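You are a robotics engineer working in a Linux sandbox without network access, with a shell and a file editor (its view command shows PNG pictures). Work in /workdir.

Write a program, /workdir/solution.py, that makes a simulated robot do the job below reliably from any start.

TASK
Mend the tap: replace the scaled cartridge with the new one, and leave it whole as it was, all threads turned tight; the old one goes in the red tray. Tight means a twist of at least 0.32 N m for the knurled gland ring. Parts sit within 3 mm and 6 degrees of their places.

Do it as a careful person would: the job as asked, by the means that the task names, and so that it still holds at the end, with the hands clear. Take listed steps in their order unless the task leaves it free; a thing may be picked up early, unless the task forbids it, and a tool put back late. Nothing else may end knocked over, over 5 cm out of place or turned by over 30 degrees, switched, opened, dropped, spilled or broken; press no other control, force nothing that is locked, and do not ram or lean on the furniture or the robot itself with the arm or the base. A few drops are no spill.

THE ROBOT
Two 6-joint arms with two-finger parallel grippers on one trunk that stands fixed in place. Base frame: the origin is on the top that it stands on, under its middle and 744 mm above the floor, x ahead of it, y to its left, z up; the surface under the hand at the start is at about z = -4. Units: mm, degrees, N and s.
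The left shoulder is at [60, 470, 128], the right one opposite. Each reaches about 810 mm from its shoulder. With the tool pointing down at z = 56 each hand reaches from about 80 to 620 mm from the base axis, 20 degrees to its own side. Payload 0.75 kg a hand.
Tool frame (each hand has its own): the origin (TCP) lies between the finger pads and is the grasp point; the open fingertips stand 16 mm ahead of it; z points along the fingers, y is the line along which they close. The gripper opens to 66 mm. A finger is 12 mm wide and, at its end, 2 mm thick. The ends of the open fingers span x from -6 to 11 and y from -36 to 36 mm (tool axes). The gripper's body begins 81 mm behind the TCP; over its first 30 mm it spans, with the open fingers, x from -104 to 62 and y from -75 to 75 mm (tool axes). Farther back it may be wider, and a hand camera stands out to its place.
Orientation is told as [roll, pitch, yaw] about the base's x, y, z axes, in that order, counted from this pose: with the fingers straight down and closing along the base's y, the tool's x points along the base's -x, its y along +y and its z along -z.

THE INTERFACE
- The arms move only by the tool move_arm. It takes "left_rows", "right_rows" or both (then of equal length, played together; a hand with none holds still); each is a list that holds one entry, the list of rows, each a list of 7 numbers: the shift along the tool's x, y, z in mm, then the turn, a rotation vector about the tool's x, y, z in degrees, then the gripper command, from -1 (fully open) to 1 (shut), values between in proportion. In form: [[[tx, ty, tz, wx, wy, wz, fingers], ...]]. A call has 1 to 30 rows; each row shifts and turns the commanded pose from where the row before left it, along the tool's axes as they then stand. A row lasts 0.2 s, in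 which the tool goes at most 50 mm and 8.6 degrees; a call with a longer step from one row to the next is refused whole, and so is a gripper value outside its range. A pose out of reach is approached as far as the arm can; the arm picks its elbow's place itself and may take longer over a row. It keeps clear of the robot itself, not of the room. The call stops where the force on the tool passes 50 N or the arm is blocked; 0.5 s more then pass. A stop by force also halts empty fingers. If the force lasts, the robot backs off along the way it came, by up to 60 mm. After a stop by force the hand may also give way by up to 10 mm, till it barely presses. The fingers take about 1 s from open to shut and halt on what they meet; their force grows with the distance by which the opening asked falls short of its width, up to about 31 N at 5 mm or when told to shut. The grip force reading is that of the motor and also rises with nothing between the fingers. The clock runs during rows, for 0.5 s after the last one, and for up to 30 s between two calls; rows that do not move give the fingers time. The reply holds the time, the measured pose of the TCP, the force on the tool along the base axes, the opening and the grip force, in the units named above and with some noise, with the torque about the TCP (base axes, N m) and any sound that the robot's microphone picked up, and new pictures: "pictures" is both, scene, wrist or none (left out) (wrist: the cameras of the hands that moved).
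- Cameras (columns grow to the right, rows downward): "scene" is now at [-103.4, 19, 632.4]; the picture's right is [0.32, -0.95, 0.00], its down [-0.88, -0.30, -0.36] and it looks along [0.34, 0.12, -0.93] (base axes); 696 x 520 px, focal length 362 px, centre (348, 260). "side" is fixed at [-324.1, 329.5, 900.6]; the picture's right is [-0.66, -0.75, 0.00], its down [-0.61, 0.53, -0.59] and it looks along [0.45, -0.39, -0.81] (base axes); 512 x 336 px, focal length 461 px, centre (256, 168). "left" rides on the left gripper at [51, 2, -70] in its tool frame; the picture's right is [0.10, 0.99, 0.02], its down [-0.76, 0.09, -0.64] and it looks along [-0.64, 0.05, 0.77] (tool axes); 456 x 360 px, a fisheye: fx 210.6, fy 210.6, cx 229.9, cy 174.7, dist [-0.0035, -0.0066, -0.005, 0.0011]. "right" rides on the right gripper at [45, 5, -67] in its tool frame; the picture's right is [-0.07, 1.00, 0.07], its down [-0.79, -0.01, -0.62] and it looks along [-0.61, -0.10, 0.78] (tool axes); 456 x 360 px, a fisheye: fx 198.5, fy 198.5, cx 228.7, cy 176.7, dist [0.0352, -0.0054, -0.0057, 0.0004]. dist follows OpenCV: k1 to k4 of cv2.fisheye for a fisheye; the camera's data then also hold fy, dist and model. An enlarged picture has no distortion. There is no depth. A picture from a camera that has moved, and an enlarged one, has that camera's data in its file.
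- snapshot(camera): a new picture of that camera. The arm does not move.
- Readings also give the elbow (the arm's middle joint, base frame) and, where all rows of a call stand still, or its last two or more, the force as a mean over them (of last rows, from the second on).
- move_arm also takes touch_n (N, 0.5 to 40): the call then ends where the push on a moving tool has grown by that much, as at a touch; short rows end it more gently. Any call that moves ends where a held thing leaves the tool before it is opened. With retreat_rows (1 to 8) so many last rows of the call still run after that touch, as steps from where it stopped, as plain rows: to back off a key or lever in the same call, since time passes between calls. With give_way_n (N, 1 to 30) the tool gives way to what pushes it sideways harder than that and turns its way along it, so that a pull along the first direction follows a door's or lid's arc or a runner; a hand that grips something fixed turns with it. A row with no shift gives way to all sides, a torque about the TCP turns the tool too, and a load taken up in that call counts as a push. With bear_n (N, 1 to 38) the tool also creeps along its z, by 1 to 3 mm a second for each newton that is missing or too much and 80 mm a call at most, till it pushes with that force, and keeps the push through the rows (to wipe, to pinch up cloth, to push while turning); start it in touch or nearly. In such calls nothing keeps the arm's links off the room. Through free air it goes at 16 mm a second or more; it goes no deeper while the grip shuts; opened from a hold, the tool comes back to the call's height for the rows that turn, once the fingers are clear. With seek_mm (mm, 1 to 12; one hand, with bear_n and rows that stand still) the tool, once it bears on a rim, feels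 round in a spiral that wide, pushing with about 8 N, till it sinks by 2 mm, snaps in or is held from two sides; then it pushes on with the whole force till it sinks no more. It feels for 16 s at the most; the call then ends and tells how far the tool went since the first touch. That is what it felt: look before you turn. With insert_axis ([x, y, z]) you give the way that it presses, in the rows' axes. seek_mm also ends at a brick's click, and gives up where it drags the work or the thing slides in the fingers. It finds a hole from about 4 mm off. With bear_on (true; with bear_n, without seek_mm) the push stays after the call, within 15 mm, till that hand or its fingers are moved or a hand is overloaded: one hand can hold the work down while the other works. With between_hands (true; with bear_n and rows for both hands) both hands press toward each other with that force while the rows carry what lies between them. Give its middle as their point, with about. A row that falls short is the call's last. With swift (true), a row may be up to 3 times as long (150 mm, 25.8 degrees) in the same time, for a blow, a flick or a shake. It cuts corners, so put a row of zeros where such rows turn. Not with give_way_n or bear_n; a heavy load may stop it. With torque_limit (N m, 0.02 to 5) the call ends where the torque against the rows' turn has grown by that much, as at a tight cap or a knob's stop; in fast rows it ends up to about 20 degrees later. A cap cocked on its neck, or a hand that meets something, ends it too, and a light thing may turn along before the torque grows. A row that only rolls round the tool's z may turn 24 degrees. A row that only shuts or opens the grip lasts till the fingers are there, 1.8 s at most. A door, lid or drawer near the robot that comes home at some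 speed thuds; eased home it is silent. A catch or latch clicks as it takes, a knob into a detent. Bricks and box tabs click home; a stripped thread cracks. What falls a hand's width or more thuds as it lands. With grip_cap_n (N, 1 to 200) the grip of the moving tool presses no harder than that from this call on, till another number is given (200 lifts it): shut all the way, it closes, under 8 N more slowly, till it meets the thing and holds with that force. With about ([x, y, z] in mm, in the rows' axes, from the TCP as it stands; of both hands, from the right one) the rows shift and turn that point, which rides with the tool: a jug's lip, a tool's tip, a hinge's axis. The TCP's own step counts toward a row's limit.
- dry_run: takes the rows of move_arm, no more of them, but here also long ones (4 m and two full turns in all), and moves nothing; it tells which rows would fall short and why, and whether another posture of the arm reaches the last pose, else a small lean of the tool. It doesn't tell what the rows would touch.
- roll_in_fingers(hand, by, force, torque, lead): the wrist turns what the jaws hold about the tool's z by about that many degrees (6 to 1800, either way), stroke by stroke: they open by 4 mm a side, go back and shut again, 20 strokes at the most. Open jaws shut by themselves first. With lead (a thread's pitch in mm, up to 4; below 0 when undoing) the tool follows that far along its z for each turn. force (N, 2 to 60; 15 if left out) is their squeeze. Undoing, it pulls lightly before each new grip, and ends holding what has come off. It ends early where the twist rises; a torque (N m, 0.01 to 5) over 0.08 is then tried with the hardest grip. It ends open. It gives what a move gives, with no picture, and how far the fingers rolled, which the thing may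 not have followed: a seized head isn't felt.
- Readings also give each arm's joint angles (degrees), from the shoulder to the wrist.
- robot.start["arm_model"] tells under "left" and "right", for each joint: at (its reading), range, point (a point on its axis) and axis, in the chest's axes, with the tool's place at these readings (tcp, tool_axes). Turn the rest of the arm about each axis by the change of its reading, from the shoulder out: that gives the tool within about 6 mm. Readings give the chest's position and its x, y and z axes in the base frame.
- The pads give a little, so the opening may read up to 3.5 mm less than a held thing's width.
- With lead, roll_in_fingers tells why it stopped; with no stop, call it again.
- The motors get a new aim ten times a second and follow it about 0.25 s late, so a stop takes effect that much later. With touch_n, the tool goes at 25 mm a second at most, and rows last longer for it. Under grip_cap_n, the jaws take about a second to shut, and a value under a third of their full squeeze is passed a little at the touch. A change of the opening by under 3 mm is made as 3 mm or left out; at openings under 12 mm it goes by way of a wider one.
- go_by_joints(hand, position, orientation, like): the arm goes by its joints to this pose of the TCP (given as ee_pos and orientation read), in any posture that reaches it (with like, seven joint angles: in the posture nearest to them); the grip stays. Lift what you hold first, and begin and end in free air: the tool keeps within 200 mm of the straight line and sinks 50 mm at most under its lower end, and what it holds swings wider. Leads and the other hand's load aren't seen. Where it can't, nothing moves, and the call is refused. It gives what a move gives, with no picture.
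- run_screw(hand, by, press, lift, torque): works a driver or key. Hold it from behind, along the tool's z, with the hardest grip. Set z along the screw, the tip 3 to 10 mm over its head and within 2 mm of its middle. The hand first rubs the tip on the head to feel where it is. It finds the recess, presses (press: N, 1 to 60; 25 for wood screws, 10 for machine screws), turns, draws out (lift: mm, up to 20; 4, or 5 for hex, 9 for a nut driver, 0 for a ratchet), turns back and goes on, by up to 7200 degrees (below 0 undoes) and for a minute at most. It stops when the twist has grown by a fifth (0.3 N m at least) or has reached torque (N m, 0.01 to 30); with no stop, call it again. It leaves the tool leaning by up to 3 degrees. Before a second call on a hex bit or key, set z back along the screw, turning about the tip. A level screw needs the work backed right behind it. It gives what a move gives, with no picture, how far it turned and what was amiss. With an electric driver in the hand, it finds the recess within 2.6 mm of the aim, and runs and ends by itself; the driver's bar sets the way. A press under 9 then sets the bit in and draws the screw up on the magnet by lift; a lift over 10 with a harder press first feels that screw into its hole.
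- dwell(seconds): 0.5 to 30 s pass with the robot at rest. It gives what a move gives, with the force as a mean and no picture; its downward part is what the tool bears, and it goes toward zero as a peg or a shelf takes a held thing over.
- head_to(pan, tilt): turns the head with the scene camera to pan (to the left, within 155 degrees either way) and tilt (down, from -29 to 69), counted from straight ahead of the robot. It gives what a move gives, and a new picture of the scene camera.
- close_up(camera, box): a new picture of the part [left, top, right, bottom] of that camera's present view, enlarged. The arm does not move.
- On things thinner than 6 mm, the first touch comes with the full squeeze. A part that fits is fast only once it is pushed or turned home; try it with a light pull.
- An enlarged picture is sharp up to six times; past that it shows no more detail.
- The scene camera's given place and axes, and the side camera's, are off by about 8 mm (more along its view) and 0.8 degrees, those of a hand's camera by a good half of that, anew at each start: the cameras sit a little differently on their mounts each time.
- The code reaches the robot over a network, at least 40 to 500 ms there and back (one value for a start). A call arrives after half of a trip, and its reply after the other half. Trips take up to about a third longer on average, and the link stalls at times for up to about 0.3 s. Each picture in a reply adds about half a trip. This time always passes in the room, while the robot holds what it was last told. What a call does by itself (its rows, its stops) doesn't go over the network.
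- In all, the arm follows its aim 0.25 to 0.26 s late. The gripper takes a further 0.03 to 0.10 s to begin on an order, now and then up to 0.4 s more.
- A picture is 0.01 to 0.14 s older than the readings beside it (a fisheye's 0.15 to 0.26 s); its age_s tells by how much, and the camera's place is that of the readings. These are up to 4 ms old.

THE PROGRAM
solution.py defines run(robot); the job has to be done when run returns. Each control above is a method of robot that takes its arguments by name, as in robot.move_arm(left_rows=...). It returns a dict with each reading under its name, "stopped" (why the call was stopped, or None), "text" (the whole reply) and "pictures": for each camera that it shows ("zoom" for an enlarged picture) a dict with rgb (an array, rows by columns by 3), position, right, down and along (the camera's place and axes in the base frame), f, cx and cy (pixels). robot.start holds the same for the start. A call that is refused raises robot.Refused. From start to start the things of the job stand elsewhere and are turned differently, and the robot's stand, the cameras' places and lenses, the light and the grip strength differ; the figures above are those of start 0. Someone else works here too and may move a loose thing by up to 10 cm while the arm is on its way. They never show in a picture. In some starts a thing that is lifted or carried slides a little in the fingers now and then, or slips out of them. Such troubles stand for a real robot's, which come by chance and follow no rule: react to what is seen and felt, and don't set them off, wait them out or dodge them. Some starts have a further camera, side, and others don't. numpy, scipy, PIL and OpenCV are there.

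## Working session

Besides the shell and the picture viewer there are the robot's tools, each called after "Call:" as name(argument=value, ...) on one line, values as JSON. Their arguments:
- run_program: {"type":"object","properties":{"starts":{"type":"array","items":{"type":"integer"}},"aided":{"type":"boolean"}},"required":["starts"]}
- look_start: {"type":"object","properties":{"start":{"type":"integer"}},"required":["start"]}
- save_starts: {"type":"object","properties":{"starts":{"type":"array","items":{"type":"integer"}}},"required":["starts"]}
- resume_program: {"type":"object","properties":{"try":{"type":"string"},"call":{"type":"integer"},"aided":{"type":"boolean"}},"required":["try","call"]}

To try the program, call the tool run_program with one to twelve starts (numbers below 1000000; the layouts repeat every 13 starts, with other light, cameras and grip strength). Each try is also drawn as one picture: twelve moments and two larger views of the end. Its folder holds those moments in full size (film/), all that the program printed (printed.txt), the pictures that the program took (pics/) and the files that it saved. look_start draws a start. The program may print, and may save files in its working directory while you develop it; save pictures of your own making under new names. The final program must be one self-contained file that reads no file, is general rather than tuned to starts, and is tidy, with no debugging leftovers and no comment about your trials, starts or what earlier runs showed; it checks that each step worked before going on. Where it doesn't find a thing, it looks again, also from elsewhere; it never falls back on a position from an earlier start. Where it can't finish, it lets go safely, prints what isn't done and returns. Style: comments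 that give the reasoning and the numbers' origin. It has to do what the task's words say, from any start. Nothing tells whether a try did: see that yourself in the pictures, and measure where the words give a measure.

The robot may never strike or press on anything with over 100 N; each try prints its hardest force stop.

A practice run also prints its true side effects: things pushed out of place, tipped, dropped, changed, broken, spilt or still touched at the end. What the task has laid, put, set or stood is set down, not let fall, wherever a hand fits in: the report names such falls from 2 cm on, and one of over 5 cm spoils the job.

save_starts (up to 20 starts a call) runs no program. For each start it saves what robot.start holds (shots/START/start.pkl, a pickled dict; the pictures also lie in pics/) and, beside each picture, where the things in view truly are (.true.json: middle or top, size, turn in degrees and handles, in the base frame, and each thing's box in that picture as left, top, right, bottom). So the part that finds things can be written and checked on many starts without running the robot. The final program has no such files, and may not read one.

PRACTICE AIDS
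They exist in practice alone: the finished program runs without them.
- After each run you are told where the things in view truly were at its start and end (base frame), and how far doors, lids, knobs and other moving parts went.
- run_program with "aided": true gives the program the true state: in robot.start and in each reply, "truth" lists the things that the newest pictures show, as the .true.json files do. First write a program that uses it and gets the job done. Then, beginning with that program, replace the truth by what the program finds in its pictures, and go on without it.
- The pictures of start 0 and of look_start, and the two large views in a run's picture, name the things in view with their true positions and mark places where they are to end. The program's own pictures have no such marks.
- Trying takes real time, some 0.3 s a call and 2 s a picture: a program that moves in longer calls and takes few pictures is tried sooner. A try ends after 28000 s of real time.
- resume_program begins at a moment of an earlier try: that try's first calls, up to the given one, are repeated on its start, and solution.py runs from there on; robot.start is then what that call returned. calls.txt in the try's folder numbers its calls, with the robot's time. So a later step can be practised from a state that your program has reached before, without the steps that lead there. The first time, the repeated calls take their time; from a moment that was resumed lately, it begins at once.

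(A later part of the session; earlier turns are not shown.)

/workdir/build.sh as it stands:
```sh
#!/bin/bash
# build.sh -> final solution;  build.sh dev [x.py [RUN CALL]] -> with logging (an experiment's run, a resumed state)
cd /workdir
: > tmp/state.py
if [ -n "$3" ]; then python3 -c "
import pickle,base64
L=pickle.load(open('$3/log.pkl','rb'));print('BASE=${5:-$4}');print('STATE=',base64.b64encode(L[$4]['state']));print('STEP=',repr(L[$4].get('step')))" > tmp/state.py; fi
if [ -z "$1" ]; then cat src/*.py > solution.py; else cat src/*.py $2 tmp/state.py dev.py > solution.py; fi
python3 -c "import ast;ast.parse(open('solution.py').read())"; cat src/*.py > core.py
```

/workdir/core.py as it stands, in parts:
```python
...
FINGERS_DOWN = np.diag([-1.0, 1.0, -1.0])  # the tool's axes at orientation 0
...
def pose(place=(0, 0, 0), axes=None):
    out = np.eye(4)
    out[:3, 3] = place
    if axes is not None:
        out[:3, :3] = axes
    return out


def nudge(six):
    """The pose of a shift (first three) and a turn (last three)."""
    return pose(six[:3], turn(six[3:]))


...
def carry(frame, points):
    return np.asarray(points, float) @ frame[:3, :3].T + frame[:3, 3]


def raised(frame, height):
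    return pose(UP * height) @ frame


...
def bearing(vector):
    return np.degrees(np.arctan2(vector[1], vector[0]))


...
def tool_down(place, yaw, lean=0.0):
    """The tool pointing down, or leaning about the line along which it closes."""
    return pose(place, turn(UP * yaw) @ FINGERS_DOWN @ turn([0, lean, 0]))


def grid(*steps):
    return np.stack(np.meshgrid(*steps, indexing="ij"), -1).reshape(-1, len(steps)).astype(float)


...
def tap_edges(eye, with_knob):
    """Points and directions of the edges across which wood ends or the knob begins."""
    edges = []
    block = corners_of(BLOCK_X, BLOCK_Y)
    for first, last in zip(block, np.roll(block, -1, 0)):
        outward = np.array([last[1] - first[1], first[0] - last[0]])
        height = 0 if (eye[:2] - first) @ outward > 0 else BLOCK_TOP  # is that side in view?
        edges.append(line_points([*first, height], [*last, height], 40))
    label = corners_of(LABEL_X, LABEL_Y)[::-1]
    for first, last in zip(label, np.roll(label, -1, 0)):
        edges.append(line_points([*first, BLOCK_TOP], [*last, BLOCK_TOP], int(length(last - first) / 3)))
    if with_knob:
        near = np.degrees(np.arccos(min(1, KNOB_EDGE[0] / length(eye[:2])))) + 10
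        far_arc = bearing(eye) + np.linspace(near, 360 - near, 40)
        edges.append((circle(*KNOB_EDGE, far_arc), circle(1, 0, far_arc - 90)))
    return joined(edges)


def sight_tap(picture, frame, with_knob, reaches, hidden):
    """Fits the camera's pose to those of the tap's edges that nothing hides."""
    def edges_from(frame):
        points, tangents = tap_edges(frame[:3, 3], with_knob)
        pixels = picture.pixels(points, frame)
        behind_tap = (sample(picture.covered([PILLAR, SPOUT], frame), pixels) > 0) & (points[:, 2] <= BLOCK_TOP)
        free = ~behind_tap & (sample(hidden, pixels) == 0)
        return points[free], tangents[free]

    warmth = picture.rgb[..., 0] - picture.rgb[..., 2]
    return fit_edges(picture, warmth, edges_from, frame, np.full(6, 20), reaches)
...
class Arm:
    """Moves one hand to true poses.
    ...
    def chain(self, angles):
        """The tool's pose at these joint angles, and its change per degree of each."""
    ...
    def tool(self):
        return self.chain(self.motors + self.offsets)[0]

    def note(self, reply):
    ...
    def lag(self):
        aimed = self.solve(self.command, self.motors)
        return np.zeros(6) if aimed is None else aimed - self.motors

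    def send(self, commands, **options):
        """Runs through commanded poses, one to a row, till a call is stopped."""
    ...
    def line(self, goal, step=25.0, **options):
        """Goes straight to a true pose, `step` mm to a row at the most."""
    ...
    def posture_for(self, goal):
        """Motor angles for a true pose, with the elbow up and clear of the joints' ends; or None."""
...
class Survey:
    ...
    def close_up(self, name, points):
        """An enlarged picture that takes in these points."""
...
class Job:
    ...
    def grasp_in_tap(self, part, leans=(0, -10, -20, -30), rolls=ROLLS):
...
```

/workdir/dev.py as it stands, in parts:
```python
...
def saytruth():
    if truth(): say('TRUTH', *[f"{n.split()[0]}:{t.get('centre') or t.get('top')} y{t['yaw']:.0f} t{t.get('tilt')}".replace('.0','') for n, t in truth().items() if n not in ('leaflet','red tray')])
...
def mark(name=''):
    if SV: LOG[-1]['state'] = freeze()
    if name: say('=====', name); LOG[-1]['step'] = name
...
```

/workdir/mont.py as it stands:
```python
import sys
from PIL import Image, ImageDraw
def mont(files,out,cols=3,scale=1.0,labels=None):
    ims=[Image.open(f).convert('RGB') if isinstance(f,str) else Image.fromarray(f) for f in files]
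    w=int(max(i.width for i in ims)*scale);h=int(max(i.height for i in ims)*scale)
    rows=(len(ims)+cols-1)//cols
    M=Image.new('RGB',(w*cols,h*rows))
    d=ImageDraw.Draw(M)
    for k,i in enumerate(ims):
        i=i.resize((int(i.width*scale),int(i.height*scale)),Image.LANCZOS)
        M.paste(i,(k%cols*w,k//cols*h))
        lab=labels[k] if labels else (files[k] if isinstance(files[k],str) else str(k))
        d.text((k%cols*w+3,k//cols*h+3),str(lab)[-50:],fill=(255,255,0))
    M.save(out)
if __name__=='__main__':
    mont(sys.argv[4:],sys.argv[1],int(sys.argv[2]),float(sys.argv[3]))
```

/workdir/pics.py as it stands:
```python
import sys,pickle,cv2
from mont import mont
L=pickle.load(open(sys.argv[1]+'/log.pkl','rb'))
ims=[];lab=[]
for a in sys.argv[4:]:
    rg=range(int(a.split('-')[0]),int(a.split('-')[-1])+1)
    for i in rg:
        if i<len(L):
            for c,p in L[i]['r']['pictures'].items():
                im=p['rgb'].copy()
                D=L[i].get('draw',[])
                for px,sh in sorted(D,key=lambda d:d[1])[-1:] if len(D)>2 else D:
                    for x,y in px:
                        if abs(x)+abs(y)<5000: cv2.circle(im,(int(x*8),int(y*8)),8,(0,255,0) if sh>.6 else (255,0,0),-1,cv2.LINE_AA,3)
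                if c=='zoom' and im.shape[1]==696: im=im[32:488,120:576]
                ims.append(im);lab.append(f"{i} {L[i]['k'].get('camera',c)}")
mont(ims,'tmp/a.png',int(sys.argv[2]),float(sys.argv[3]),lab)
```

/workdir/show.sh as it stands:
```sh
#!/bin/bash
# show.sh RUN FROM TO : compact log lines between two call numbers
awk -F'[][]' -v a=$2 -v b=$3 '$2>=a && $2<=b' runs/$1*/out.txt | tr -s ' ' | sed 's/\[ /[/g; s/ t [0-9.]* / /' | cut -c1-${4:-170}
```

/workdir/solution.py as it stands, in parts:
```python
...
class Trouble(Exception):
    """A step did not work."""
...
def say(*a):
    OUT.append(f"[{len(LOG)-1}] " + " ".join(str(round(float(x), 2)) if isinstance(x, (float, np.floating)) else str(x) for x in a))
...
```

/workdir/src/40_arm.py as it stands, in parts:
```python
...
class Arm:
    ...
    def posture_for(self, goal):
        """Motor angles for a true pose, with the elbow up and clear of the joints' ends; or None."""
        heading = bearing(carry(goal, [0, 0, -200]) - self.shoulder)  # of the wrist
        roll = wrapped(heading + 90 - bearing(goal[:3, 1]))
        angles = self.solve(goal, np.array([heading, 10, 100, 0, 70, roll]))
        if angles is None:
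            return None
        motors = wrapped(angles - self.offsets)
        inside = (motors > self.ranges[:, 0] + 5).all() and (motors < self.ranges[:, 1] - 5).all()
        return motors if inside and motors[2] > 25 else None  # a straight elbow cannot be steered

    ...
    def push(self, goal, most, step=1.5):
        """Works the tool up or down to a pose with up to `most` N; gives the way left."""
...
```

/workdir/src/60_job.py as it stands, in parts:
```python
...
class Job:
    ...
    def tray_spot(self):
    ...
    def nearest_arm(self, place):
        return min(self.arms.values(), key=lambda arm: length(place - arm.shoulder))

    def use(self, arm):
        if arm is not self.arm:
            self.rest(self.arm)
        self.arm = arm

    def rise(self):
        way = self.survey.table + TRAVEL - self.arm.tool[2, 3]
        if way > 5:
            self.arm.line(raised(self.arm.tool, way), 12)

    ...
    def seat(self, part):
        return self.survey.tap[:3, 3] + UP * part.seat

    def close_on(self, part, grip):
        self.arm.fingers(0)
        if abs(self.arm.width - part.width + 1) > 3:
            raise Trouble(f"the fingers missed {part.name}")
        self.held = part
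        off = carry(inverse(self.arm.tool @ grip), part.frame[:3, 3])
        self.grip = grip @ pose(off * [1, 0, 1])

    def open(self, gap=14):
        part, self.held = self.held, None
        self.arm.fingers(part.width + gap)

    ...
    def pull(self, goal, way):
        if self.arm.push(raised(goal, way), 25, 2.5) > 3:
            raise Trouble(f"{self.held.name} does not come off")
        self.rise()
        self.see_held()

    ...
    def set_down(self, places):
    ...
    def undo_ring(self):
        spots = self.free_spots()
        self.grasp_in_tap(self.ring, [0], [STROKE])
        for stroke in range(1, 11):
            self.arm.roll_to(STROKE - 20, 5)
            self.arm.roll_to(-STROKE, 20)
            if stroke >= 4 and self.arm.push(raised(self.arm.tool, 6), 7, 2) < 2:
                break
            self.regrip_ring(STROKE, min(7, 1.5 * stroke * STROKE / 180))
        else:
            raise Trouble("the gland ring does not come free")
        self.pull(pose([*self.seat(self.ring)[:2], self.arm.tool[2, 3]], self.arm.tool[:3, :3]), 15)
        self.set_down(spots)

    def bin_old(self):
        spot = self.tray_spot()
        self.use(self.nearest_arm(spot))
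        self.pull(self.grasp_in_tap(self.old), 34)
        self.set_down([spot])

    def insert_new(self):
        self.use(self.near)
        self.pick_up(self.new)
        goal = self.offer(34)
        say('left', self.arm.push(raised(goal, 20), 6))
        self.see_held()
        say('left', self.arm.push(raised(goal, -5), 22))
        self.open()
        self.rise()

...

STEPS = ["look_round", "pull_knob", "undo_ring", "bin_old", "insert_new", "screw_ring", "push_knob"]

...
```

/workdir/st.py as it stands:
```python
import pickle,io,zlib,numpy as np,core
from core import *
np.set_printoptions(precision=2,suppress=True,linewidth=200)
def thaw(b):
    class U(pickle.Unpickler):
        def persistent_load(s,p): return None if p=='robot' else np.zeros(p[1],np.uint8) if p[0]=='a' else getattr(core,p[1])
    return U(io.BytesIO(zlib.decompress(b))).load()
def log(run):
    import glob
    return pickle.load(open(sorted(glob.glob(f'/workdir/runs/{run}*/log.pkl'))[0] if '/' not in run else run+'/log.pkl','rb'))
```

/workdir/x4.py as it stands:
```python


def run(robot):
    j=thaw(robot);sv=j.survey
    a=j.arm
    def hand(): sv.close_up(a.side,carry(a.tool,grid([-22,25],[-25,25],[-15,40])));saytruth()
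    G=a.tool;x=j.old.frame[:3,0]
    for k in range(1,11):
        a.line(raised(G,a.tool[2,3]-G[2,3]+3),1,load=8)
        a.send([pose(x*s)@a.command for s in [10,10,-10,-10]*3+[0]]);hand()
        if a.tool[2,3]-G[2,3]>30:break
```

```bash
cd /workdir && ./build.sh dev x4.py runs/020_start7 144; python3 - <<'E'
from st import *
L=log('runs/019_start7');j=thaw(L[147]['state']);a=j.arms['left']
for p in([130,-104,120],[139,-125,120],[121,-21,120]):
  for l in(0,-10,-20,-30,-40):
    q=a.posture_for(tool_down(p,bearing(p-a.shoulder),l));print(p,l,q)
E
```

```text
[130, -104, 120] 0 None
[130, -104, 120] -10 [-83.6   41.57  47.89   1.89  81.93  -0.68]
[130, -104, 120] -20 [-83.6   32.82  65.06   1.89  63.52  -0.68]
[130, -104, 120] -30 [-83.6   26.74  78.14   1.89  46.51  -0.68]
[130, -104, 120] -40 [-83.6   22.61  88.88   1.89  29.9   -0.67]
[139, -125, 120] 0 None
[139, -125, 120] -10 [-82.99  50.2   31.84   1.89  89.35  -0.68]
[139, -125, 120] -20 [-82.99  38.26  55.56   1.89  67.58  -0.68]
[139, -125, 120] -30 [-82.99  31.24  70.6    1.89  49.56  -0.68]
[139, -125, 120] -40 [-82.99  26.63  82.31   1.89  32.46  -0.67]
[121, -21, 120] 0 [-83.48  29.03  69.14   1.89  83.22  -0.68]
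[121, -21, 120] -10 [-83.48  22.01  81.1    1.89  68.28  -0.68]
[121, -21, 120] -20 [-83.48  16.18  91.83   1.89  53.39  -0.68]
[121, -21, 120] -30 [-83.48  11.58 101.55   1.89  38.26  -0.67]
[121, -21, 120] -40 [-83.48   8.38 110.3    1.88  22.72  -0.67]
```

Call:
resume_program(try="020_start7", call=144, aided=true)

```text
start 7: the program ran to its end; ended at 272 s after 12 calls; force stops 0; side effects: cw cartridge old is still touched; picture: runs/025_start7/film.png
truly, at the start (base frame, mm): new cartridge middle [145.0, -345.0, 28.0], turned -105.0 degrees; knurled gland ring middle [130.0, -104.0, 96.0], turned -88.0 degrees; blue tap knob middle [130.0, -104.0, 129.0], turned -88.0 degrees; red tray top [188.0, 110.0, -1.0], turned -100.0 degrees; leaflet middle [363.0, -194.0, 123.0], turned -70.0 degrees
truly, at the end (base frame, mm): new cartridge middle [145.0, -345.0, 28.0], turned -105.0 degrees; knurled gland ring middle [74.0, -233.0, 4.0], turned -137.0 degrees; blue tap knob middle [190.0, -230.0, 9.0], turned -138.0 degrees; scaled cartridge middle [131.0, -103.0, 125.0], turned -91.0 degrees; red tray top [188.0, 110.0, -1.0], turned -100.0 degrees; leaflet middle [363.0, -194.0, 123.0], turned -70.0 degrees; red tray middle [188.0, 110.0, 10.0], turned -100.0 degrees
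```

```bash
cd /workdir && ./show.sh 025 141 200 | grep -v '^ '|sed 's/TRUTH.*scaled/scaled/; s/ \(knurled\|blue\|new\):.*//; s/Tz.*//' | paste - - -
```

```text
[145] r [135.1 -105.5 122.7] [0. 0.3 77.9] F [-1.4 -7.8 -16.3] 	[146] r [135.1 -105.9 132. ] [-0.2 -1. 78. ] F [-3.9 -18.4 -17.5] 	[147] scaled:[130, -105, 107] y-90 t0
[148] r [135.2 -105.6 132.1] [-0.1 0.3 77.9] F [-3.4 -17.7 -17.8] 	[149] r [135.9 -103.1 135.8] [0. -0.2 77.6] F [-2.9 -18.9 -13.4] 	[150] scaled:[131, -103, 110] y-90 t4
[151] r [135.6 -104.3 136.4] [0. 0.5 77.7] F [0. -5.1 -22.4] 	[152] r [134.9 -107.6 149.4] [-0.1 -1.2 77.7] F [-3. -18.5 -15.9] 	[153] scaled:[130, -106, 118] y-90 t3
[154] r [135.1 -105.3 151. ] [-0.2 0.1 77.8] F [-3.7 -18.5 -16.8] 	[155] r [135.5 -103.8 156. ] [-0.1 -0.7 77.9] F [-3.9 -12.8 -7.1] 	[156] scaled:[131, -103, 125] y-91 t1
[156] survey [134.93 -107.86 -1.55] 102.92 [-2.81 1.34 1.06 0.24 0.49 -0.13] [1.32 -2.63 7.28 -0.29 -0.07 -0.01] [0.57 -0.07 -0.04 -1.91 -1.29 0.81] [5.76 1.77 -4.04 -0.0	[156] cpu 0.11	
```

```bash
cd /workdir && cat > x4.py <<'E'


def run(robot):
    j=thaw(robot);sv=j.survey
    a=j.arm
    j.old.hold-=1.5
    goal=j.grasp_in_tap(j.old,rolls=[90]);mark('gripped')
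    def hand(): sv.close_up(a.side,carry(a.tool,grid([-22,25],[-25,25],[-15,40])));saytruth()
    G=a.tool;x=j.old.frame[:3,1]
    for k in range(1,11):
        a.line(raised(G,a.tool[2,3]-G[2,3]+3),1,load=8)
        a.send([pose(x*s)@a.command for s in [10,10,-10,-10]*3+[0]]);hand()
        if a.tool[2,3]-G[2,3]>30:break
E
./build.sh dev x4.py runs/018_start7 137
```

```text
(no output)
```

Call:
resume_program(try="018_start7", call=137, aided=true)

```text
start 7: the program ran to its end; ended at 284 s after 24 calls; force stops 0; side effects: cw cartridge old is still touched; picture: runs/026_start7/film.png
truly, at the start (base frame, mm): new cartridge middle [145.0, -345.0, 28.0], turned -105.0 degrees; knurled gland ring middle [130.0, -104.0, 96.0], turned -88.0 degrees; blue tap knob middle [130.0, -104.0, 129.0], turned -88.0 degrees; red tray top [188.0, 110.0, -1.0], turned -100.0 degrees; leaflet middle [363.0, -194.0, 123.0], turned -70.0 degrees
truly, at the end (base frame, mm): new cartridge middle [145.0, -345.0, 28.0], turned -105.0 degrees; knurled gland ring middle [74.0, -233.0, 4.0], turned -137.0 degrees; blue tap knob middle [190.0, -230.0, 9.0], turned -138.0 degrees; scaled cartridge middle [131.0, -104.0, 117.0], turned -90.0 degrees; red tray top [188.0, 110.0, -1.0], turned -100.0 degrees; leaflet middle [363.0, -194.0, 123.0], turned -70.0 degrees; red tray middle [188.0, 110.0, 10.0], turned -100.0 degrees
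```

```bash
cd /workdir && ./show.sh 026 142 200 | grep -v '^ '|sed 's/TRUTH.*scaled/scaled/; s/ \(knurled\|blue\|new\):.*//; s/Tz.* w/w/' | paste - - -
```

```text
[142] r [137.4 -108.6 119. ] [0. 0. -11.5] F [-0.2 2.7 7. ] w 66.0 0.0	[143] r [137.6 -108.3 117.9] [0. 0. -11.5] F [-2.4 -2.8 6.8] w 18.5 32.6	[143] ===== gripped
[144] r [137.5 -108.2 119.7] [-0.2 0. -11.6] F [-3.6 -12.4 -24.1] w 18.5 33.1	[145] r [137.1 -108.3 126.8] [1. -0.1 -11.6] F [-2.9 -16.4 -18. ] w 18.5 32.7	[146] scaled:[130, -104, 107] y-89 t1
[147] r [137.2 -107.9 127. ] [0.1 -0.1 -11.6] F [-3.8 -18. -17.1] w 18.5 33.0	[148] r [137.5 -107.7 128.5] [0.1 -0.1 -11.6] F [-2.5 -17.2 -16.4] w 18.5 33.1	[149] scaled:[131, -104, 109] y-89 t0
[150] r [137.4 -108. 128.9] [-0.1 -0.1 -11.6] F [-1.9 -7.1 -23.3] w 18.5 33.0	[151] r [137. -108.7 138.1] [1.1 0. -11.5] F [-3.7 -18.5 -19.7] w 18.5 32.9	[152] scaled:[130, -104, 115] y-89 t1
[153] r [137.3 -108. 138.4] [0.1 -0.1 -11.6] F [-2.7 -16.2 -18.2] w 18.5 32.7	[154] r [137.3 -108.6 141.6] [0.4 -0.2 -11.5] F [-4. -18.3 -13. ] w 18.5 32.7	[155] scaled:[130, -104, 117] y-89 t0
[156] r [137.4 -108.2 144.5] [0.1 0. -11.5] F [-4.5 -16.9 -15.8] w 18.5 33.4	[157] r [137.5 -107.7 146.5] [0.7 0.1 -11.4] F [-3.1 -18.1 -9.6] w 18.5 33.0	[158] scaled:[130, -104, 120] y-89 t0
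[159] r [137.9 -106.3 152.1] [0.5 -0.1 -11.9] F [-1.8 -15.2 -8.6] w 18.5 33.1	[160] r [137.8 -108.4 152.4] [0.4 -0.3 -11.8] F [-3.4 -19.1 -8.4] w 6.9 33.0	[161] scaled:[131, -104, 117] y-90 t1
[161] survey [134.98 -107.92 -1.41] 103.03 [-2.83 1.24 0.26 0.24 0.48 -0.13] [1.32 -2.61 7.28 -0.28 -0.07 -0.01] [0.57 -0.09 -0.08 -1.91 -1.25 0.81] [5.75 1.78 -4.04 -0.0	[161] cpu 0.42	
```

```bash
cd /workdir && cat > tmp/k.py <<'E'
import sys;sys.path.insert(0,'/workdir')
from st import *
class R:pass
for r in ['006_start1','017_start7']+[f'016_start{k}' for k in(0,2,3,4,5,6,9,10)]:
  L=log('runs/'+r);rb=R();rb.start=L[0]['r']
  for side in('left','right'):
    a=Arm(rb,side);X=[];Y=[]
    for e in L[1:]:
        if e['n']=='go_by_joints' and e['k']['hand']==side:
            a.command=pose(e['k']['position'],Rotation.from_euler('xyz',e['k']['orientation'],degrees=True).as_matrix()@FINGERS_DOWN)
        if e['n']=='move_arm' and side+'_rows' in e['k']:
            for row in e['k'][side+'_rows'][0]: a.command=a.command@nudge(np.array(row[:6]))
            a.note(e['r']);X.append(a.lag());Y.append(a.chain(a.motors)[1].T@np.r_[a.force*np.degrees(1e-3),a.torque])
    X=np.array(X);Y=np.array(Y)
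    if len(X)>3: print(r,side,len(X),np.array([-np.polyfit(X[:,j],Y[:,j],1)[0] for j in range(6)]),'J2 lag',X[:,1].min().round(2),X[:,1].max().round(2),'J3',X[:,2].min().round(2),X[:,2].max().round(2))
E
python3 tmp/k.py
```

```text
006_start1 right 127 [0.42 0.94 5.84 0.04 0.63 0.04] J2 lag -2.37 0.24 J3 -1.05 0.66
017_start7 left 5 [ 1.58 -3.28  9.61 -0.53  4.37 -0.02] J2 lag -1.36 -0.22 J3 -1.0 0.49
017_start7 right 75 [ 0.9   1.91  5.78  0.37 -0.63  0.12] J2 lag -2.44 0.37 J3 -1.38 0.46
016_start0 left 4 [-0.04 -1.62  6.22  0.14 -2.35 -0.05] J2 lag -1.13 -0.0 J3 -1.47 0.22
016_start0 right 4 [-0.56 -0.76  6.36  1.25 -0.73  0.03] J2 lag -2.0 -0.21 J3 -1.09 0.54
016_start2 left 4 [-1.37 -1.74  9.44  1.35  6.65  0.06] J2 lag -1.03 -0.22 J3 -0.67 0.26
016_start2 right 4 [-1.71 -0.05  5.04  0.58  5.22  0.14] J2 lag -1.54 -0.1 J3 -0.47 0.26
016_start3 left 4 [-0.11 -0.68  7.45  0.25 10.36 -0.07] J2 lag -1.57 0.04 J3 -1.13 0.22
016_start3 right 4 [ 0.79 -1.54 10.07  0.12  2.49  0.2 ] J2 lag -1.57 -0.28 J3 -0.67 0.28
016_start4 left 4 [ 2.33 -2.04  9.54  0.58 11.36 -0.  ] J2 lag -1.38 -0.06 J3 -0.96 0.17
016_start4 right 4 [ 0.59 -0.71  6.97 -1.4   0.28  0.11] J2 lag -1.93 -0.16 J3 -0.74 0.54
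016_start5 left 4 [-0.06  1.35  9.88  0.48  9.18 -0.02] J2 lag -1.35 0.16 J3 -0.51 -0.01
016_start5 right 4 [ 0.26 -0.52  8.55  0.27 10.17  0.09] J2 lag -2.24 -0.22 J3 -0.76 0.41
016_start6 left 4 [ 1.64 -1.68  7.88 -0.29 14.18  0.03] J2 lag -1.22 -0.06 J3 -1.09 0.29
016_start6 right 4 [ 1.98  1.19  5.61  2.83 -1.99  0.12] J2 lag -0.63 0.09 J3 -0.59 0.25
016_start9 left 4 [ 0.29  0.98  8.28  1.7   7.39 -0.  ] J2 lag -0.77 -0.02 J3 -0.58 0.51
016_start9 right 4 [-0.45 -2.27  7.93  0.5  15.46 -0.04] J2 lag -1.26 -0.01 J3 -1.19 0.33
016_start10 left 4 [ 0.71 -0.51  5.34  0.18  7.66  0.  ] J2 lag -1.21 -0.16 J3 -1.01 0.22
016_start10 right 4 [ 0.51 -1.25  8.33  0.1   5.49 -0.19] J2 lag -1.41 -0.2 J3 -0.82 0.33
```

```bash
cd /workdir && python3 - <<'E'
s=open('src/60_job.py').read()
a=s.index("    def bin_old");b=s.index("    def insert_new")
s=s[:a]+'''    def loosen_old(self):
        """Rocks the old cartridge up till its O-ring is out of the bore, 18 mm over its seat.

        The O-ring holds about as hard as the pads do, so a straight pull may
        slip off. Rocked, it walks out under a light pull, but the pads walk
        up its neck too and have to go down to the flange for a new grip.
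        """
        arm, old = self.arm, self.old
        seated = self.grasp_in_tap(old)

        def risen():
            return arm.tool[2, 3] - seated[2, 3]

        for _ in range(10):
            start = risen()
            if start > 10 and arm.push(raised(seated, start + 5), 3, 2) < 1:
                break
            for load in (6, 8, 10, 12, 14):
                arm.line(raised(seated, risen() + 2), 1, load=load)
                arm.send([pose(old.frame[:3, 0] * way) @ arm.command for way in [9, 9, -9, -9] * 2 + [0]])
                if risen() > start + 6:
                    break
            arm.line(raised(seated, min(risen(), 17)), 1, load=0)
            self.open(5)
            arm.push(raised(seated, -6), 3)
            say('flange at', risen());saytruth()
            arm.line(raised(seated, risen() + 1), load=0)
            self.close_on(old, self.grip)
        else:
            raise Trouble("the old cartridge does not come loose")
        arm.push(raised(seated, 12), 3)
        old.seat += risen() + 2
        say('seat', risen() + 2)
        self.open()
        self.rise()

    def bin_old(self):
        spot = self.tray_spot()
        self.use(self.nearest_arm(spot))
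        self.pull(self.grasp_in_tap(self.old), 18)
        self.set_down([spot])

'''+s[b:]
s=s.replace('"undo_ring", "bin_old"','"undo_ring", "loosen_old", "bin_old"')
s=s.replace('''            if stroke >= 4 and self.arm.push(raised(self.arm.tool, 6), 7, 2) < 2:
                break
''','''            if stroke >= 4:
                tool = self.arm.tool
                if self.arm.push(raised(tool, 6), 5, 2) < 2:
                    break
                self.arm.line(tool, load=0)
''')
open('src/60_job.py','w').write(s)
s=open('src/40_arm.py').read()
s=s.replace("motors[2] > 25","motors[2] > 45")
open('src/40_arm.py','w').write(s)
E
./build.sh dev "" runs/018_start7 137; sed -i "s/^STEP= 'bin_old'/STEP= 'loosen_old'/" solution.py
```

```text
(no output)
```

Call:
resume_program(try="018_start7", call=137, aided=true)

```text
start 7: the program ran to its end; ended at 327 s after 58 calls; force stops 0; side effects: the hand isn't clear of cw cartridge old; picture: runs/027_start7/film.png
truly, at the start (base frame, mm): new cartridge middle [145.0, -345.0, 28.0], turned -105.0 degrees; knurled gland ring middle [130.0, -104.0, 96.0], turned -88.0 degrees; blue tap knob middle [130.0, -104.0, 129.0], turned -88.0 degrees; red tray top [188.0, 110.0, -1.0], turned -100.0 degrees; leaflet middle [363.0, -194.0, 123.0], turned -70.0 degrees
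truly, at the end (base frame, mm): new cartridge middle [145.0, -345.0, 28.0], turned -105.0 degrees; knurled gland ring middle [74.0, -233.0, 4.0], turned -137.0 degrees; blue tap knob middle [190.0, -230.0, 9.0], turned -138.0 degrees; scaled cartridge middle [139.0, -89.0, 115.0], turned -61.0 degrees; red tray top [188.0, 110.0, -1.0], turned -100.0 degrees; leaflet middle [363.0, -194.0, 123.0], turned -70.0 degrees; red tray middle [188.0, 110.0, 10.0], turned -100.0 degrees
un(Spy(robot))
         ~~~~^^^^^^^^^^^^
  File "solution.py", line 1134, in run
    getattr(job, step)()
    ~~~~~~~~~~~~~~~~~~^^
  File "solution.py", line 1072, in loosen_old
    self.close_on(old, self.grip)
    ~~~~~~~~~~~~~^^^^^^^^^^^^^^^^
  File "solution.py", line 918, in close_on
    raise Trouble(f"the fingers missed {part.name}")
<run_path>.Trouble: the fingers missed the old cartridge
```

```bash
cd /workdir && ./show.sh 027 142 200 | grep -v '^ '|sed 's/TRUTH.*scaled/scaled/; s/ \(knurled\|blue\|new\):.*//; s/Tz.* w/w/' | paste - - 
```

```text
[142] r [135.7 -106.4 120.4] [0. 0.1 78.4] F [-0.2 2.7 7. ] w 66.0 0.0	[143] r [135.6 -105.9 121.4] [-0.1 0.1 77.9] F [-1.5 -9.4 -5. ] w 66.0 0.1
[144] r [135.3 -105.4 122.1] [-0.1 -0. 77.7] F [-0.7 -5.7 -0.5] w 18.5 33.1	[145] r [135. -106.1 123. ] [-0.1 0.3 78.1] F [-3.5 -13.7 -15.4] w 18.5 32.7
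[146] r [135.2 -105.1 128.1] [0. -0.8 78.3] F [-4.1 -12.6 -16.4] w 18.5 33.2	[147] r [135.2 -104.9 128.2] [0. 0.1 78.3] F [-4. -17.9 -17.6] w 18.5 33.5
[148] r [135.3 -104.6 129.8] [-0.1 -0.1 78.3] F [-2.1 -17.1 -15.5] w 18.5 33.1	[149] r [135.3 -104.6 129.8] [-0.1 -0. 78.3] F [0.6 4.9 -3.6] w 18.5 32.7
[150] r [135.1 -104.6 129.8] [0. -0. 78.3] F [-0.8 -3.3 -2.2] w 24.4 0.0	[151] r [135.3 -105.3 128.3] [0. 0.1 78.3] F [1.1 10.8 4.6] w 24.4 0.1
[152] r [135.1 -105.8 126.1] [0. -0. 78.3] F [1.3 8.8 4.2] w 24.4 0.1	[153] r [135.3 -105. 124.9] [0. -0.1 78.3] F [-0.3 -3.2 3.5] w 24.4 0.1
[154] r [135.3 -105.2 124.5] [0. -0. 78.3] F [1.1 5.5 7. ] w 24.4 0.0	[155] r [135.1 -105.5 123.7] [0. -0. 78.3] F [2.1 10.3 14.1] w 24.4 0.1
[156] r [135.1 -105.5 123.7] [0. -0. 78.3] F [-0.6 1.1 11.4] w 24.4 0.1	[156] flange at 2.27
[156] scaled:[131, -104, 105] y-89 t2	[157] r [135.9 -105.3 125.1] [-0.1 -0. 78.3] F [-1.6 -8.6 -7.3] w 24.4 0.0
[158] r [135.5 -105.2 125.3] [0. -0. 78.3] F [-2.7 -12.2 -5.8] w 18.5 33.2	[159] r [135.3 -105.6 126.3] [0. 0.2 78.3] F [-3.1 -13.7 -17.3] w 18.5 33.2
[160] r [135.6 -104.4 132.3] [0. -1. 78.3] F [-3.2 -14.7 -17.7] w 18.5 33.1	[161] r [135.6 -104.3 132.4] [0. -0. 78.3] F [-3.7 -14.7 -5.9] w 18.5 33.2
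[162] r [135.5 -104.2 132.3] [0.1 -0. 78.3] F [-1.1 -4.1 -2.6] w 24.4 0.0	[163] r [135.6 -106. 129.5] [-0.1 0.2 78.3] F [4.7 13.9 3.8] w 24.4 0.0
[164] r [135.7 -105.5 129.2] [0. -0. 78.3] F [1.5 8.3 11.4] w 24.4 0.1	[165] r [135.7 -105.5 129.2] [-0.1 -0. 78.3] F [2. 8.8 16.9] w 24.4 0.1
[165] flange at 7.75	[165] scaled:[131, -103, 110] y-90 t4
[166] r [134.9 -105.1 131.2] [0.1 0.1 78.3] F [-2.2 -9.5 -7.2] w 24.4 0.1	[167] r [135.2 -105.1 131.4] [0. 0.1 78.3] F [-1.4 -12.2 -3.7] w 18.5 33.1
[168] r [135.2 -106.2 131.5] [0. 0.4 78.3] F [-1.8 -6.3 -10. ] w 18.5 32.5	[169] r [135.2 -106.2 131.5] [0. 0.4 78.3] F [-1.9 -10.9 -13.5] w 18.5 33.3
[170] r [135.2 -106.2 131.5] [0. 0.4 78.3] F [-1.8 -10.9 -15.6] w 18.5 33.4	[171] r [135.3 -106.2 139.7] [0. -1.3 78.3] F [-4.3 -13.3 -15.8] w 18.5 33.1
[172] r [135.5 -105.4 139.8] [0. -0.1 78.3] F [-4. -17. -2.6] w 18.5 33.3	[173] r [135.4 -105.4 139.8] [0.1 -0.1 78.3] F [-1.6 -5. -3.4] w 24.4 0.1
[174] r [136.2 -104.6 139.4] [-0.2 -0.4 78.2] F [1.8 3.5 6.8] w 24.4 0.0	[175] r [135.1 -105. 137.6] [0. 0.1 78.2] F [-0.8 -1.5 3.5] w 24.4 0.1
[176] r [134.8 -105.2 136.5] [0.1 0.1 78.1] F [0.7 9.2 5.4] w 24.4 0.0	[177] r [135.3 -104.2 136.3] [0.1 -0.2 78.2] F [0.8 6.9 5.7] w 24.4 0.0
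[178] r [135.1 -105.3 135.1] [0.1 -0. 78.2] F [2.5 12.4 13.2] w 24.4 0.0	[179] r [135.1 -105.3 135.1] [0.1 -0. 78.2] F [1.9 8.2 13.6] w 24.4 0.1
[179] flange at 13.72	[179] scaled:[131, -103, 116] y-90 t4
[180] r [135.4 -105.6 136.2] [-0.1 0.1 78.2] F [-1.6 -6.9 -7.7] w 24.4 0.0	[181] r [135.4 -105.7 136.2] [-0.1 0.2 78.2] F [-1.9 -9.8 -5.5] w 18.5 32.9
[182] r [135.4 -105.8 136.2] [-0.1 0.2 78.2] F [-1.5 -6.5 -10.2] w 18.5 33.3	[183] r [135.4 -106. 137.4] [-0.1 0.3 78.2] F [-0.7 -1.9 -7. ] w 18.5 33.0
[184] r [135.3 -105.5 139.1] [0. 0.4 78.2] F [-2. -11.2 -18.4] w 18.5 32.8	[185] r [135.6 -104.5 151.6] [0. -1.7 78.2] F [-1.3 -11.4 -7. ] w 18.5 32.9
[186] r [135.5 -104.1 146.3] [-0.1 -1.4 78.1] F [-0.3 0.6 15.5] w 18.5 33.5	[187] r [135.4 -104. 146.4] [0. -1.4 78.1] F [-0.3 0.1 -0.8] w 24.4 0.0
[188] r [135. -105.7 145.8] [-0.1 -0.1 78.1] F [-4.1 -15. -4.9] w 24.4 0.1	[189] r [135.4 -105. 145. ] [-0.1 -0.1 78.1] F [-1. -0.7 5.1] w 24.4 0.0
[190] r [135.1 -106. 143.3] [-0.1 -0. 78.1] F [0. 4.4 5.5] w 24.4 0.1	[191] r [135. -105.5 142.2] [-0.1 -0. 78.1] F [-1.8 -6.3 4.4] w 24.4 0.2
[192] r [135.1 -105.4 142.2] [-0.1 -0. 78.1] F [-0.5 2.2 6. ] w 24.4 0.1	[193] r [136.3 -105.2 141.2] [-0.2 -0.2 78.1] F [0.7 3.3 8.9] w 24.4 0.6
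[193] flange at 19.8	[193] scaled:[140, -92, 116] y-65 t43
[194] r [135.5 -105.9 142.5] [-0.1 0.1 78. ] F [-1. -6.9 -3.9] w 24.4 0.1	[195] r [136.9 -104.5 144.4] [0.1 -0.2 77.7] F [-0.1 -6.4 -4.6] w 0.0 23.5
[195] Traceback (most recent call last):	[195] survey [134.93 -107.86 -1.55] 102.92 [-2.81 1.34 1.06 0.24 0.49 -0.13] [1.32 -2.63 7.28 -0.29 -0.07 -0.01] [0.57 -0.07 -0.04 -1.91 -1.29 0.81] [5.76 1.77 -4.04 -0.0
[195] cpu 0.45	
```

```bash
cd /workdir && python3 - <<'E'
s=open('src/60_job.py').read()
a=s.index("        for _ in range(10):\n            start = risen()");b=s.index("    def bin_old")
s=s[:a]+'''        height = 0
        for _ in range(10):
            for lead in (8, 10, 12, 14):
                arm.line(raised(seated, min(risen(), 7) + lead), 2, load=0)
                arm.send([pose(old.frame[:3, 0] * way) @ arm.command for way in [9, 9, -9, -9] * 2 + [0]])
                if risen() > min(height + 5, 18):
                    break
            arm.line(raised(seated, min(risen(), 15)), 1, load=0)
            self.open(5)
            arm.push(raised(seated, -6), 5)
            before, height = height, risen() + 3.3  # the tips stand on the flange
            say('flange at', height);saytruth()
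            if height > 16 or 13 < height < before + 1.5:
                break
            arm.line(raised(seated, height - 2), load=0)
            self.close_on(old, self.grip)
        else:
            raise Trouble("the old cartridge does not come loose")
        old.seat += height
        self.rise()

'''+s[b:]
open('src/60_job.py','w').write(s)
E
./build.sh dev "" runs/027_start7 137
```

```text
(no output)
```

Call:
resume_program(try="018_start7", call=137, aided=true)

```text
start 7: the program ran to its end; ended at 715 s after 287 calls; force stops 0; side effects: none; picture: runs/028_start7/film.png
truly, at the start (base frame, mm): new cartridge middle [145.0, -345.0, 28.0], turned -105.0 degrees; knurled gland ring middle [130.0, -104.0, 96.0], turned -88.0 degrees; blue tap knob middle [130.0, -104.0, 129.0], turned -88.0 degrees; red tray top [188.0, 110.0, -1.0], turned -100.0 degrees; leaflet middle [363.0, -194.0, 123.0], turned -70.0 degrees
truly, at the end (base frame, mm): new cartridge middle [131.0, -104.0, 110.0], turned -83.0 degrees; knurled gland ring middle [131.0, -105.0, 107.0], turned 134.0 degrees; blue tap knob middle [131.0, -104.0, 140.0], turned -85.0 degrees; scaled cartridge middle [187.0, 110.0, 32.0], turned -79.0 degrees; red tray top [189.0, 109.0, -1.0], turned -100.0 degrees; leaflet middle [363.0, -194.0, 123.0], turned -70.0 degrees; red tray middle [189.0, 109.0, 10.0], turned -100.0 degrees
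```

```bash
cd /workdir && ./show.sh 028 142 900 220| grep -v '^ \|\] [lr] \['|cut -c1-200
```

```text
[152] flange at 5.98
[152] TRUTH scaled:[130, -105, 106] y-89 t0 blue:[190, -230, 9] y-138 t0 knurled:[74, -233, 4] y-137 t0 new:[145, -345, 28] y-105 t0
[163] flange at 11.75
[163] TRUTH scaled:[130, -106, 111] y-90 t4 blue:[190, -230, 9] y-138 t0 knurled:[74, -233, 4] y-137 t0 new:[145, -345, 28] y-105 t0
[175] flange at 17.22
[175] TRUTH scaled:[130, -107, 116] y-90 t5 blue:[190, -230, 9] y-138 t0 knurled:[74, -233, 4] y-137 t0 new:[145, -345, 28] y-105 t0
[176] TRUTH scaled:[130, -107, 116] y-90 t5 blue:[190, -230, 9] y-138 t0 knurled:[74, -233, 4] y-137 t0 new:[145, -345, 28] y-105 t0
[176] ===== bin_old
[182] fit sight_tap share 1.0 moved [-0.34 -1.23 -0.13] [0.83 -0.42 0.03]
[197] SEE the old cartridge share 0.61 moved [-1.15 -0.19 0.74] [0.06 2.18] centre [135.8 -111.6 162.5] tilt 0.4 ([132.0, -110.0, 160.0], 5)
[201] SEE the old cartridge share 0.77 moved [-0.13 -0.07 0.07] [-0.04 0.57] centre [191.5 104.5 55.8] tilt 0.3 ([188.0, 107.0, 54.0], 5)
[212] TRUTH scaled:[187, 110, 32] y-79 t0 blue:[190, -230, 9] y-138 t0 knurled:[74, -233, 4] y-137 t0 new:[145, -345, 28] y-105 t0
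[212] ===== insert_new
[215] SEE the new cartridge share 0.13 moved [-15.25 0.84 0.22] [-0.24 -0.02] centre [507.6 -119. 30.7] tilt 0.2 ([145.0, -345.0, 28.0], 0)
[216] SEE the new cartridge share 0.6 moved [-0.33 1.12 1.09] [0.04 -0.14] centre [147.5 -347.8 31.6] tilt 0.1 ([145.0, -345.0, 28.0], 0)
[221] SEE the new cartridge share 0.74 moved [-1.04 0.6 -0.73] [-0.25 -1.09] centre [146. -348.7 29.7] tilt 1.1 ([145.0, -345.0, 28.0], 0)
[223] SEE the new cartridge share 0.69 moved [-0.06 0.02 -0.68] [-0.33 -1.2 ] centre [145.9 -348.8 29.8] tilt 1.2 ([145.0, -345.0, 28.0], 0)
[226] SEE the new cartridge share 0.72 moved [0.29 -0.04 -1.71] [-0.4 -1.4] centre [146. -348.7 28.7] tilt 1.5 ([145.0, -345.0, 28.0], 0)
[229] SEE the new cartridge share 0.76 moved [0.21 -0.56 -1.15] [-1.12 -1.87] centre [145.8 -347.9 42.5] tilt 2.2 ([145.0, -344.0, 42.0], 1)
[233] fit sight_tap share 0.96 moved [0.18 0.41 -0.1 ] [-0.27 0.32 -0.02]
[234] SEE the new cartridge share 0.68 moved [0.03 0.04 -0.29] [0.1 0.26] centre [132.8 -105.7 158.3] tilt 0.6 ([129.0, -102.0, 155.0], 2)
[237] SEE the new cartridge share 0.65 moved [0.01 0.09 0.05] [0.18 -0.04] centre [134.4 -107.2 136.4] tilt 0.3 ([131.0, -103.0, 134.0], 1)
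[244] left 3.07
[245] SEE the new cartridge share 0.6 moved [-1.95 0.78 0.76] [0.86 1.73] centre [134.2 -108.3 124.5] tilt 1.6 ([131.0, -104.0, 121.0], 2)
[266] left 13.73
[268] TRUTH scaled:[187, 110, 32] y-79 t0 blue:[190, -230, 9] y-138 t0 knurled:[74, -233, 4] y-137 t0 new:[133, -105, 111] y-82 t7
[268] ===== screw_ring
[272] SEE the gland ring share 0.09 moved [-2.09 -1.24 0.08] [-0.07 0.1 ] centre [286.5 -96.2 6.4] tilt 0.1 ([74.0, -233.0, 4.0], 0)
[273] SEE the gland ring share 0.11 moved [7.54 -11.18 -0.28] [0.13 0.17] centre [189.1 -226.5 6. ] tilt 0.2 ([74.0, -233.0, 4.0], 0)
[274] SEE the gland ring share 0.11 moved [-4.48 -7.6 0.2 ] [0.12 -0.06] centre [146.2 22.2 6.5] tilt 0.1 ([74.0, -233.0, 4.0], 0)
[275] SEE the gland ring share 0.75 moved [-2.13 -3.05 1.54] [-0.42 -0.15] centre [76.8 -234.8 7.9] tilt 0.4 ([74.0, -233.0, 4.0], 0)
[280] SEE the gland ring share 0.68 moved [-1.56 -0.36 -2.12] [-0. -0.07] centre [77.9 -236. 4.2] tilt 0.1 ([74.0, -233.0, 4.0], 0)
[282] SEE the gland ring share 0.89 moved [0.17 0.36 -1.73] [0.15 -0.12] centre [77.6 -236.1 4.6] tilt 0.2 ([74.0, -233.0, 4.0], 0)
[284] SEE the gland ring share 0.92 moved [-0.16 -0.08 -1.94] [-0.04 -0.25] centre [77.7 -236.2 4.4] tilt 0.3 ([74.0, -233.0, 4.0], 0)
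[287] SEE the gland ring share 0.9 moved [-0.01 0.09 -1.8 ] [-0.03 -0.71] centre [76.6 -238. 16. ] tilt 0.5 ([73.0, -235.0, 16.0], 0)
[291] fit sight_tap share 1.0 moved [0.02 0.07 0.41] [-0.15 -0.12 -0.03]
[292] SEE the gland ring share 0.86 moved [-0.01 0.05 -0.01] [0.13 -0.09] centre [133.6 -106.6 168. ] tilt 0.5 ([130.0, -103.0, 167.0], 0)
[297] SEE the gland ring share 0.85 moved [-0.13 0.05 0.12] [0.06 0.31] centre [134.6 -107.8 128.4] tilt 0.3 ([130.0, -104.0, 127.0], 1)
[301] left 23.5
[376] TRUTH scaled:[187, 110, 32] y-79 t0 blue:[190, -230, 9] y-138 t0 knurled:[131, -105, 107] y134 t2 new:[131, -104, 110] y-83 t2
[376] ===== push_knob
[379] SEE the knob share 0.17 moved [11.2 -0.09 -0.11] [-0.02 0.02] centre [304.9 -103.8 10.5] tilt 0.0 ([190.0, -230.0, 9.0], 0)
[380] SEE the knob share 0.76 moved [5.74 -4.37 1.7 ] [-0.15 -0.01] centre [192.4 -233.3 12.3] tilt 0.1 ([190.0, -230.0, 9.0], 0)
[385] SEE the knob share 0.87 moved [-0.62 0.29 -0.08] [-0.04 0.09] centre [191.8 -233.3 10.5] tilt 0.1 ([190.0, -230.0, 9.0], 0)
[387] SEE the knob share 0.78 moved [-0.08 0.15 -0.03] [-0.07 0. ] centre [191.6 -233.2 10.6] tilt 0.1 ([190.0, -230.0, 9.0], 0)
[389] SEE the knob share 0.85 moved [-0.05 0.17 -0.12] [0.02 0.14] centre [191.5 -233.1 10.5] tilt 0.1 ([190.0, -230.0, 9.0], 0)
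[392] SEE the knob share 0.84 moved [0.58 -0.25 -0.62] [-0.71 -0.01] centre [192.2 -232.8 22.7] tilt 0.7 ([190.0, -230.0, 21.0], 0)
[396] fit sight_tap share 0.94 moved [0.97 0.72 -0.16] [-0.51 0.45 0.08]
[397] SEE the knob share 0.91 moved [-0.06 0.03 0.32] [-0.15 -0.17] centre [135.1 -108.2 176.9] tilt 0.1 ([131.0, -104.0, 175.0], 1)
[404] SEE the knob share 0.85 moved [0.03 -0.08 0.02] [-0.27 -0.01] centre [135.7 -107.7 150.1] tilt 0.4 ([132.0, -104.0, 148.0], 1)
[414] left 2.79
[415] SEE the knob share 0.83 moved [0.08 0.02 -0.03] [0.02 -0.07] centre [135. -107.7 142.3] tilt 0.4 ([131.0, -104.0, 140.0], 0)
[420] left 13.39
[424] TRUTH scaled:[187, 110, 32] y-79 t0 blue:[131, -104, 140] y-85 t1 knurled:[131, -105, 107] y134 t1 new:[131, -104, 110] y-83 t1
[424] survey [134.64 -107.72 -1.77] 103.09 [-3.27 1.57 0.06 0.24 0.5 -0.09] [1.32 -2.66 7.28 -0.32 -0.07 -0.01] [0.55 -0.07 -0.1 -1.92 -1.16 0.82] [5.8 1.84 -4.03 -0.04 0.02 -0.01] [-0.3 -0.87 0.89 0.
[424] cpu 4.34
```

```bash
cd /workdir && ./show.sh 028 235 268 | grep '\] [lr] \['|sed 's/Tz.* w/w/' | paste - - ; ./show.sh 028 297 312 | grep '\] [lr] \['| paste - - ; rm tmp/a.png; python3 pics.py runs/028_start7 4 .7 197 226 234 237 245 297 404 415
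```

```text
[235] r [134. -103.9 156.6] [1. 1.7 78.1] F [0.4 4.9 5.5] w 18.5 32.8	[236] r [135.6 -103.2 158.2] [1.1 1.5 78.6] F [-4.6 -16.5 -6.8] w 18.5 33.2
[238] r [135.1 -104.4 154.5] [1.1 1.6 78.3] F [1.9 5.1 6.2] w 18.5 33.0	[239] r [135.5 -102.5 152.1] [1.1 1.5 78.3] F [0.7 0.2 4.4] w 18.5 33.4
[240] r [135.9 -104.2 148.7] [0.9 1.8 78.4] F [2.5 8.8 4.3] w 18.5 33.5	[241] r [135.6 -104. 146.1] [1. 1.5 78.3] F [-1. -2.3 0.9] w 18.5 33.0
[242] r [135.6 -104. 146. ] [1. 1.5 78.3] F [-0.3 -6.4 7.2] w 18.5 32.4	[243] r [135.6 -103.9 146. ] [1. 1.5 78.3] F [-0.8 -2.3 12.6] w 18.5 32.8
[244] r [135.9 -103.5 145.7] [0.9 1.3 78.3] F [1.7 2.9 17.9] w 18.5 33.0	[246] r [135.9 -103.5 145.7] [0.9 1.4 78.3] F [-1.3 -12.4 2.8] w 18.5 32.4
[247] r [135.9 -103.5 145.6] [0.9 1.4 78.3] F [2.1 5.6 14.7] w 18.5 33.3	[248] r [136.1 -103. 145.2] [0.9 1.2 78.3] F [2.4 6.7 17.4] w 18.5 32.8
[249] r [136.1 -103. 145.2] [0.9 1.2 78.3] F [1.5 8.5 18.5] w 18.5 32.7	[250] r [136.1 -103. 145.2] [0.9 1.2 78.3] F [1.2 7.1 19.8] w 18.5 33.0
[251] r [135.9 -103.2 144.4] [0.9 1.4 78.3] F [1.1 2.5 20.4] w 18.5 32.7	[252] r [135.8 -104.5 142.8] [0.9 1.7 78.3] F [1.8 5.8 21.4] w 18.5 32.6
[253] r [135.9 -104.1 142.1] [0.9 1.6 78.3] F [0.9 1.8 21.8] w 18.5 33.1	[254] r [136.1 -103.1 141.2] [0.8 1.3 78.3] F [0.2 3.9 22.2] w 18.5 33.6
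[255] r [136.3 -103.4 140.4] [0.8 1.3 78.3] F [2. 9.3 24. ] w 18.5 32.8	[256] r [136.3 -103.4 140.4] [0.8 1.3 78.3] F [0.7 2.7 22.7] w 18.5 33.0
[257] r [136.2 -103.3 139.3] [0.8 1.3 78.3] F [0.9 1.2 23.9] w 18.5 32.9	[258] r [136.2 -103.4 138.8] [0.8 1.4 78.3] F [1.6 6.4 27. ] w 18.5 32.9
[259] r [136. -103.9 137.2] [0.8 1.4 78.3] F [2.6 8.7 25.7] w 18.5 33.1	[260] r [136. -104. 136.6] [0.8 1.3 78.3] F [0.9 3.9 26.1] w 18.5 32.7
[261] r [135.9 -104. 136.3] [0.8 1.3 78.3] F [0.8 5. 26.6] w 18.5 32.8	[262] r [136.2 -103.7 134.3] [0.8 1.6 78.6] F [-0.5 1. 25.9] w 18.5 32.7
[263] r [135.9 -103.6 132.2] [0.8 1.4 78.5] F [2.7 14.3 31.3] w 18.5 32.9	[264] r [135.9 -103.6 132.2] [0.8 1.4 78.5] F [0.5 4.7 27.9] w 18.5 32.6
[265] r [135.9 -103.6 131.7] [0.8 1.4 78.5] F [1.4 11. 32.2] w 18.5 33.1	[266] r [136. -103.7 131.3] [0.8 1.3 78.5] F [3.2 9.3 33. ] w 18.5 33.2
[267] r [135.6 -109.3 113.4] [0.7 4.2 78.5] F [0.3 -0.7 12.9] w 33.3 0.0	[268] r [135.6 -109.1 177.8] [0.7 5. 78.6] F [-0.1 -0.7 -9.7] w 33.3 0.1
[298] r [133.3 -108.8 137.1] [-0.1 0.7 -131.6] F [1.3 9.4 3.8] Tz 0.08 w 45.9 32.3	[299] r [134.5 -106.9 136.8] [-0.4 1.1 -131.6] F [-0.7 0.9 5.7] Tz 0.01 w 45.9 32.8
[300] r [134.5 -107.8 136.2] [-0.2 0.9 -131.6] F [1.2 1.9 5.2] Tz 0.0 w 45.9 32.1	[301] r [134.6 -107.8 136.1] [-0.2 0.9 -131.6] F [1.9 7.8 14.1] Tz 0.01 w 45.9 33.4
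[302] r [136.7 -108.9 133.3] [1. 0.3 -71.4] F [3.9 2.6 3.9] Tz 0.0 w 46.2 32.8	[303] r [136.4 -108.8 133.3] [0.8 0.5 -71.8] F [-0.6 -1.7 0.2] Tz 0.01 w 61.1 0.1
[304] r [132.9 -108.4 133.2] [-0.1 0.8 -131.8] F [-0.4 -1.5 1.8] Tz -0.02 w 61.1 0.1	[305] r [134.4 -107.9 115.7] [-0.1 0.3 -131.3] F [-0.5 2.7 7.3] Tz -0.01 w 61.1 0.1
[306] r [134.9 -108. 114.6] [-0.1 0.4 -131.3] F [0. -2.5 3.8] Tz -0.03 w 46.9 32.4	[307] r [136.7 -109.3 112.7] [0.2 0.1 -61.5] F [2.2 5.7 9. ] Tz 0.17 w 45.9 29.5
[308] r [136.6 -109.5 112.7] [0.2 0. -71.2] F [0.1 -4.3 5.9] Tz 0.19 w 45.9 29.6	[309] r [136.4 -109.4 112.7] [0.1 0. -71.5] F [0. -0.6 0.3] Tz 0.0 w 61.1 0.1
[310] r [135.3 -109.3 112.7] [0.1 0.2 -132.8] F [-1. -4.9 1.4] Tz -0.06 w 61.1 0.1	[311] r [134.2 -106.8 114.5] [0. 0.6 -131.5] F [-1.4 -11.1 -4.7] Tz -0.07 w 61.1 0.1
[312] r [134.2 -107.4 113.9] [0. 0.5 -131.5] F [0.7 8.2 3.5] Tz 0.01 w 61.1 0.0	
```

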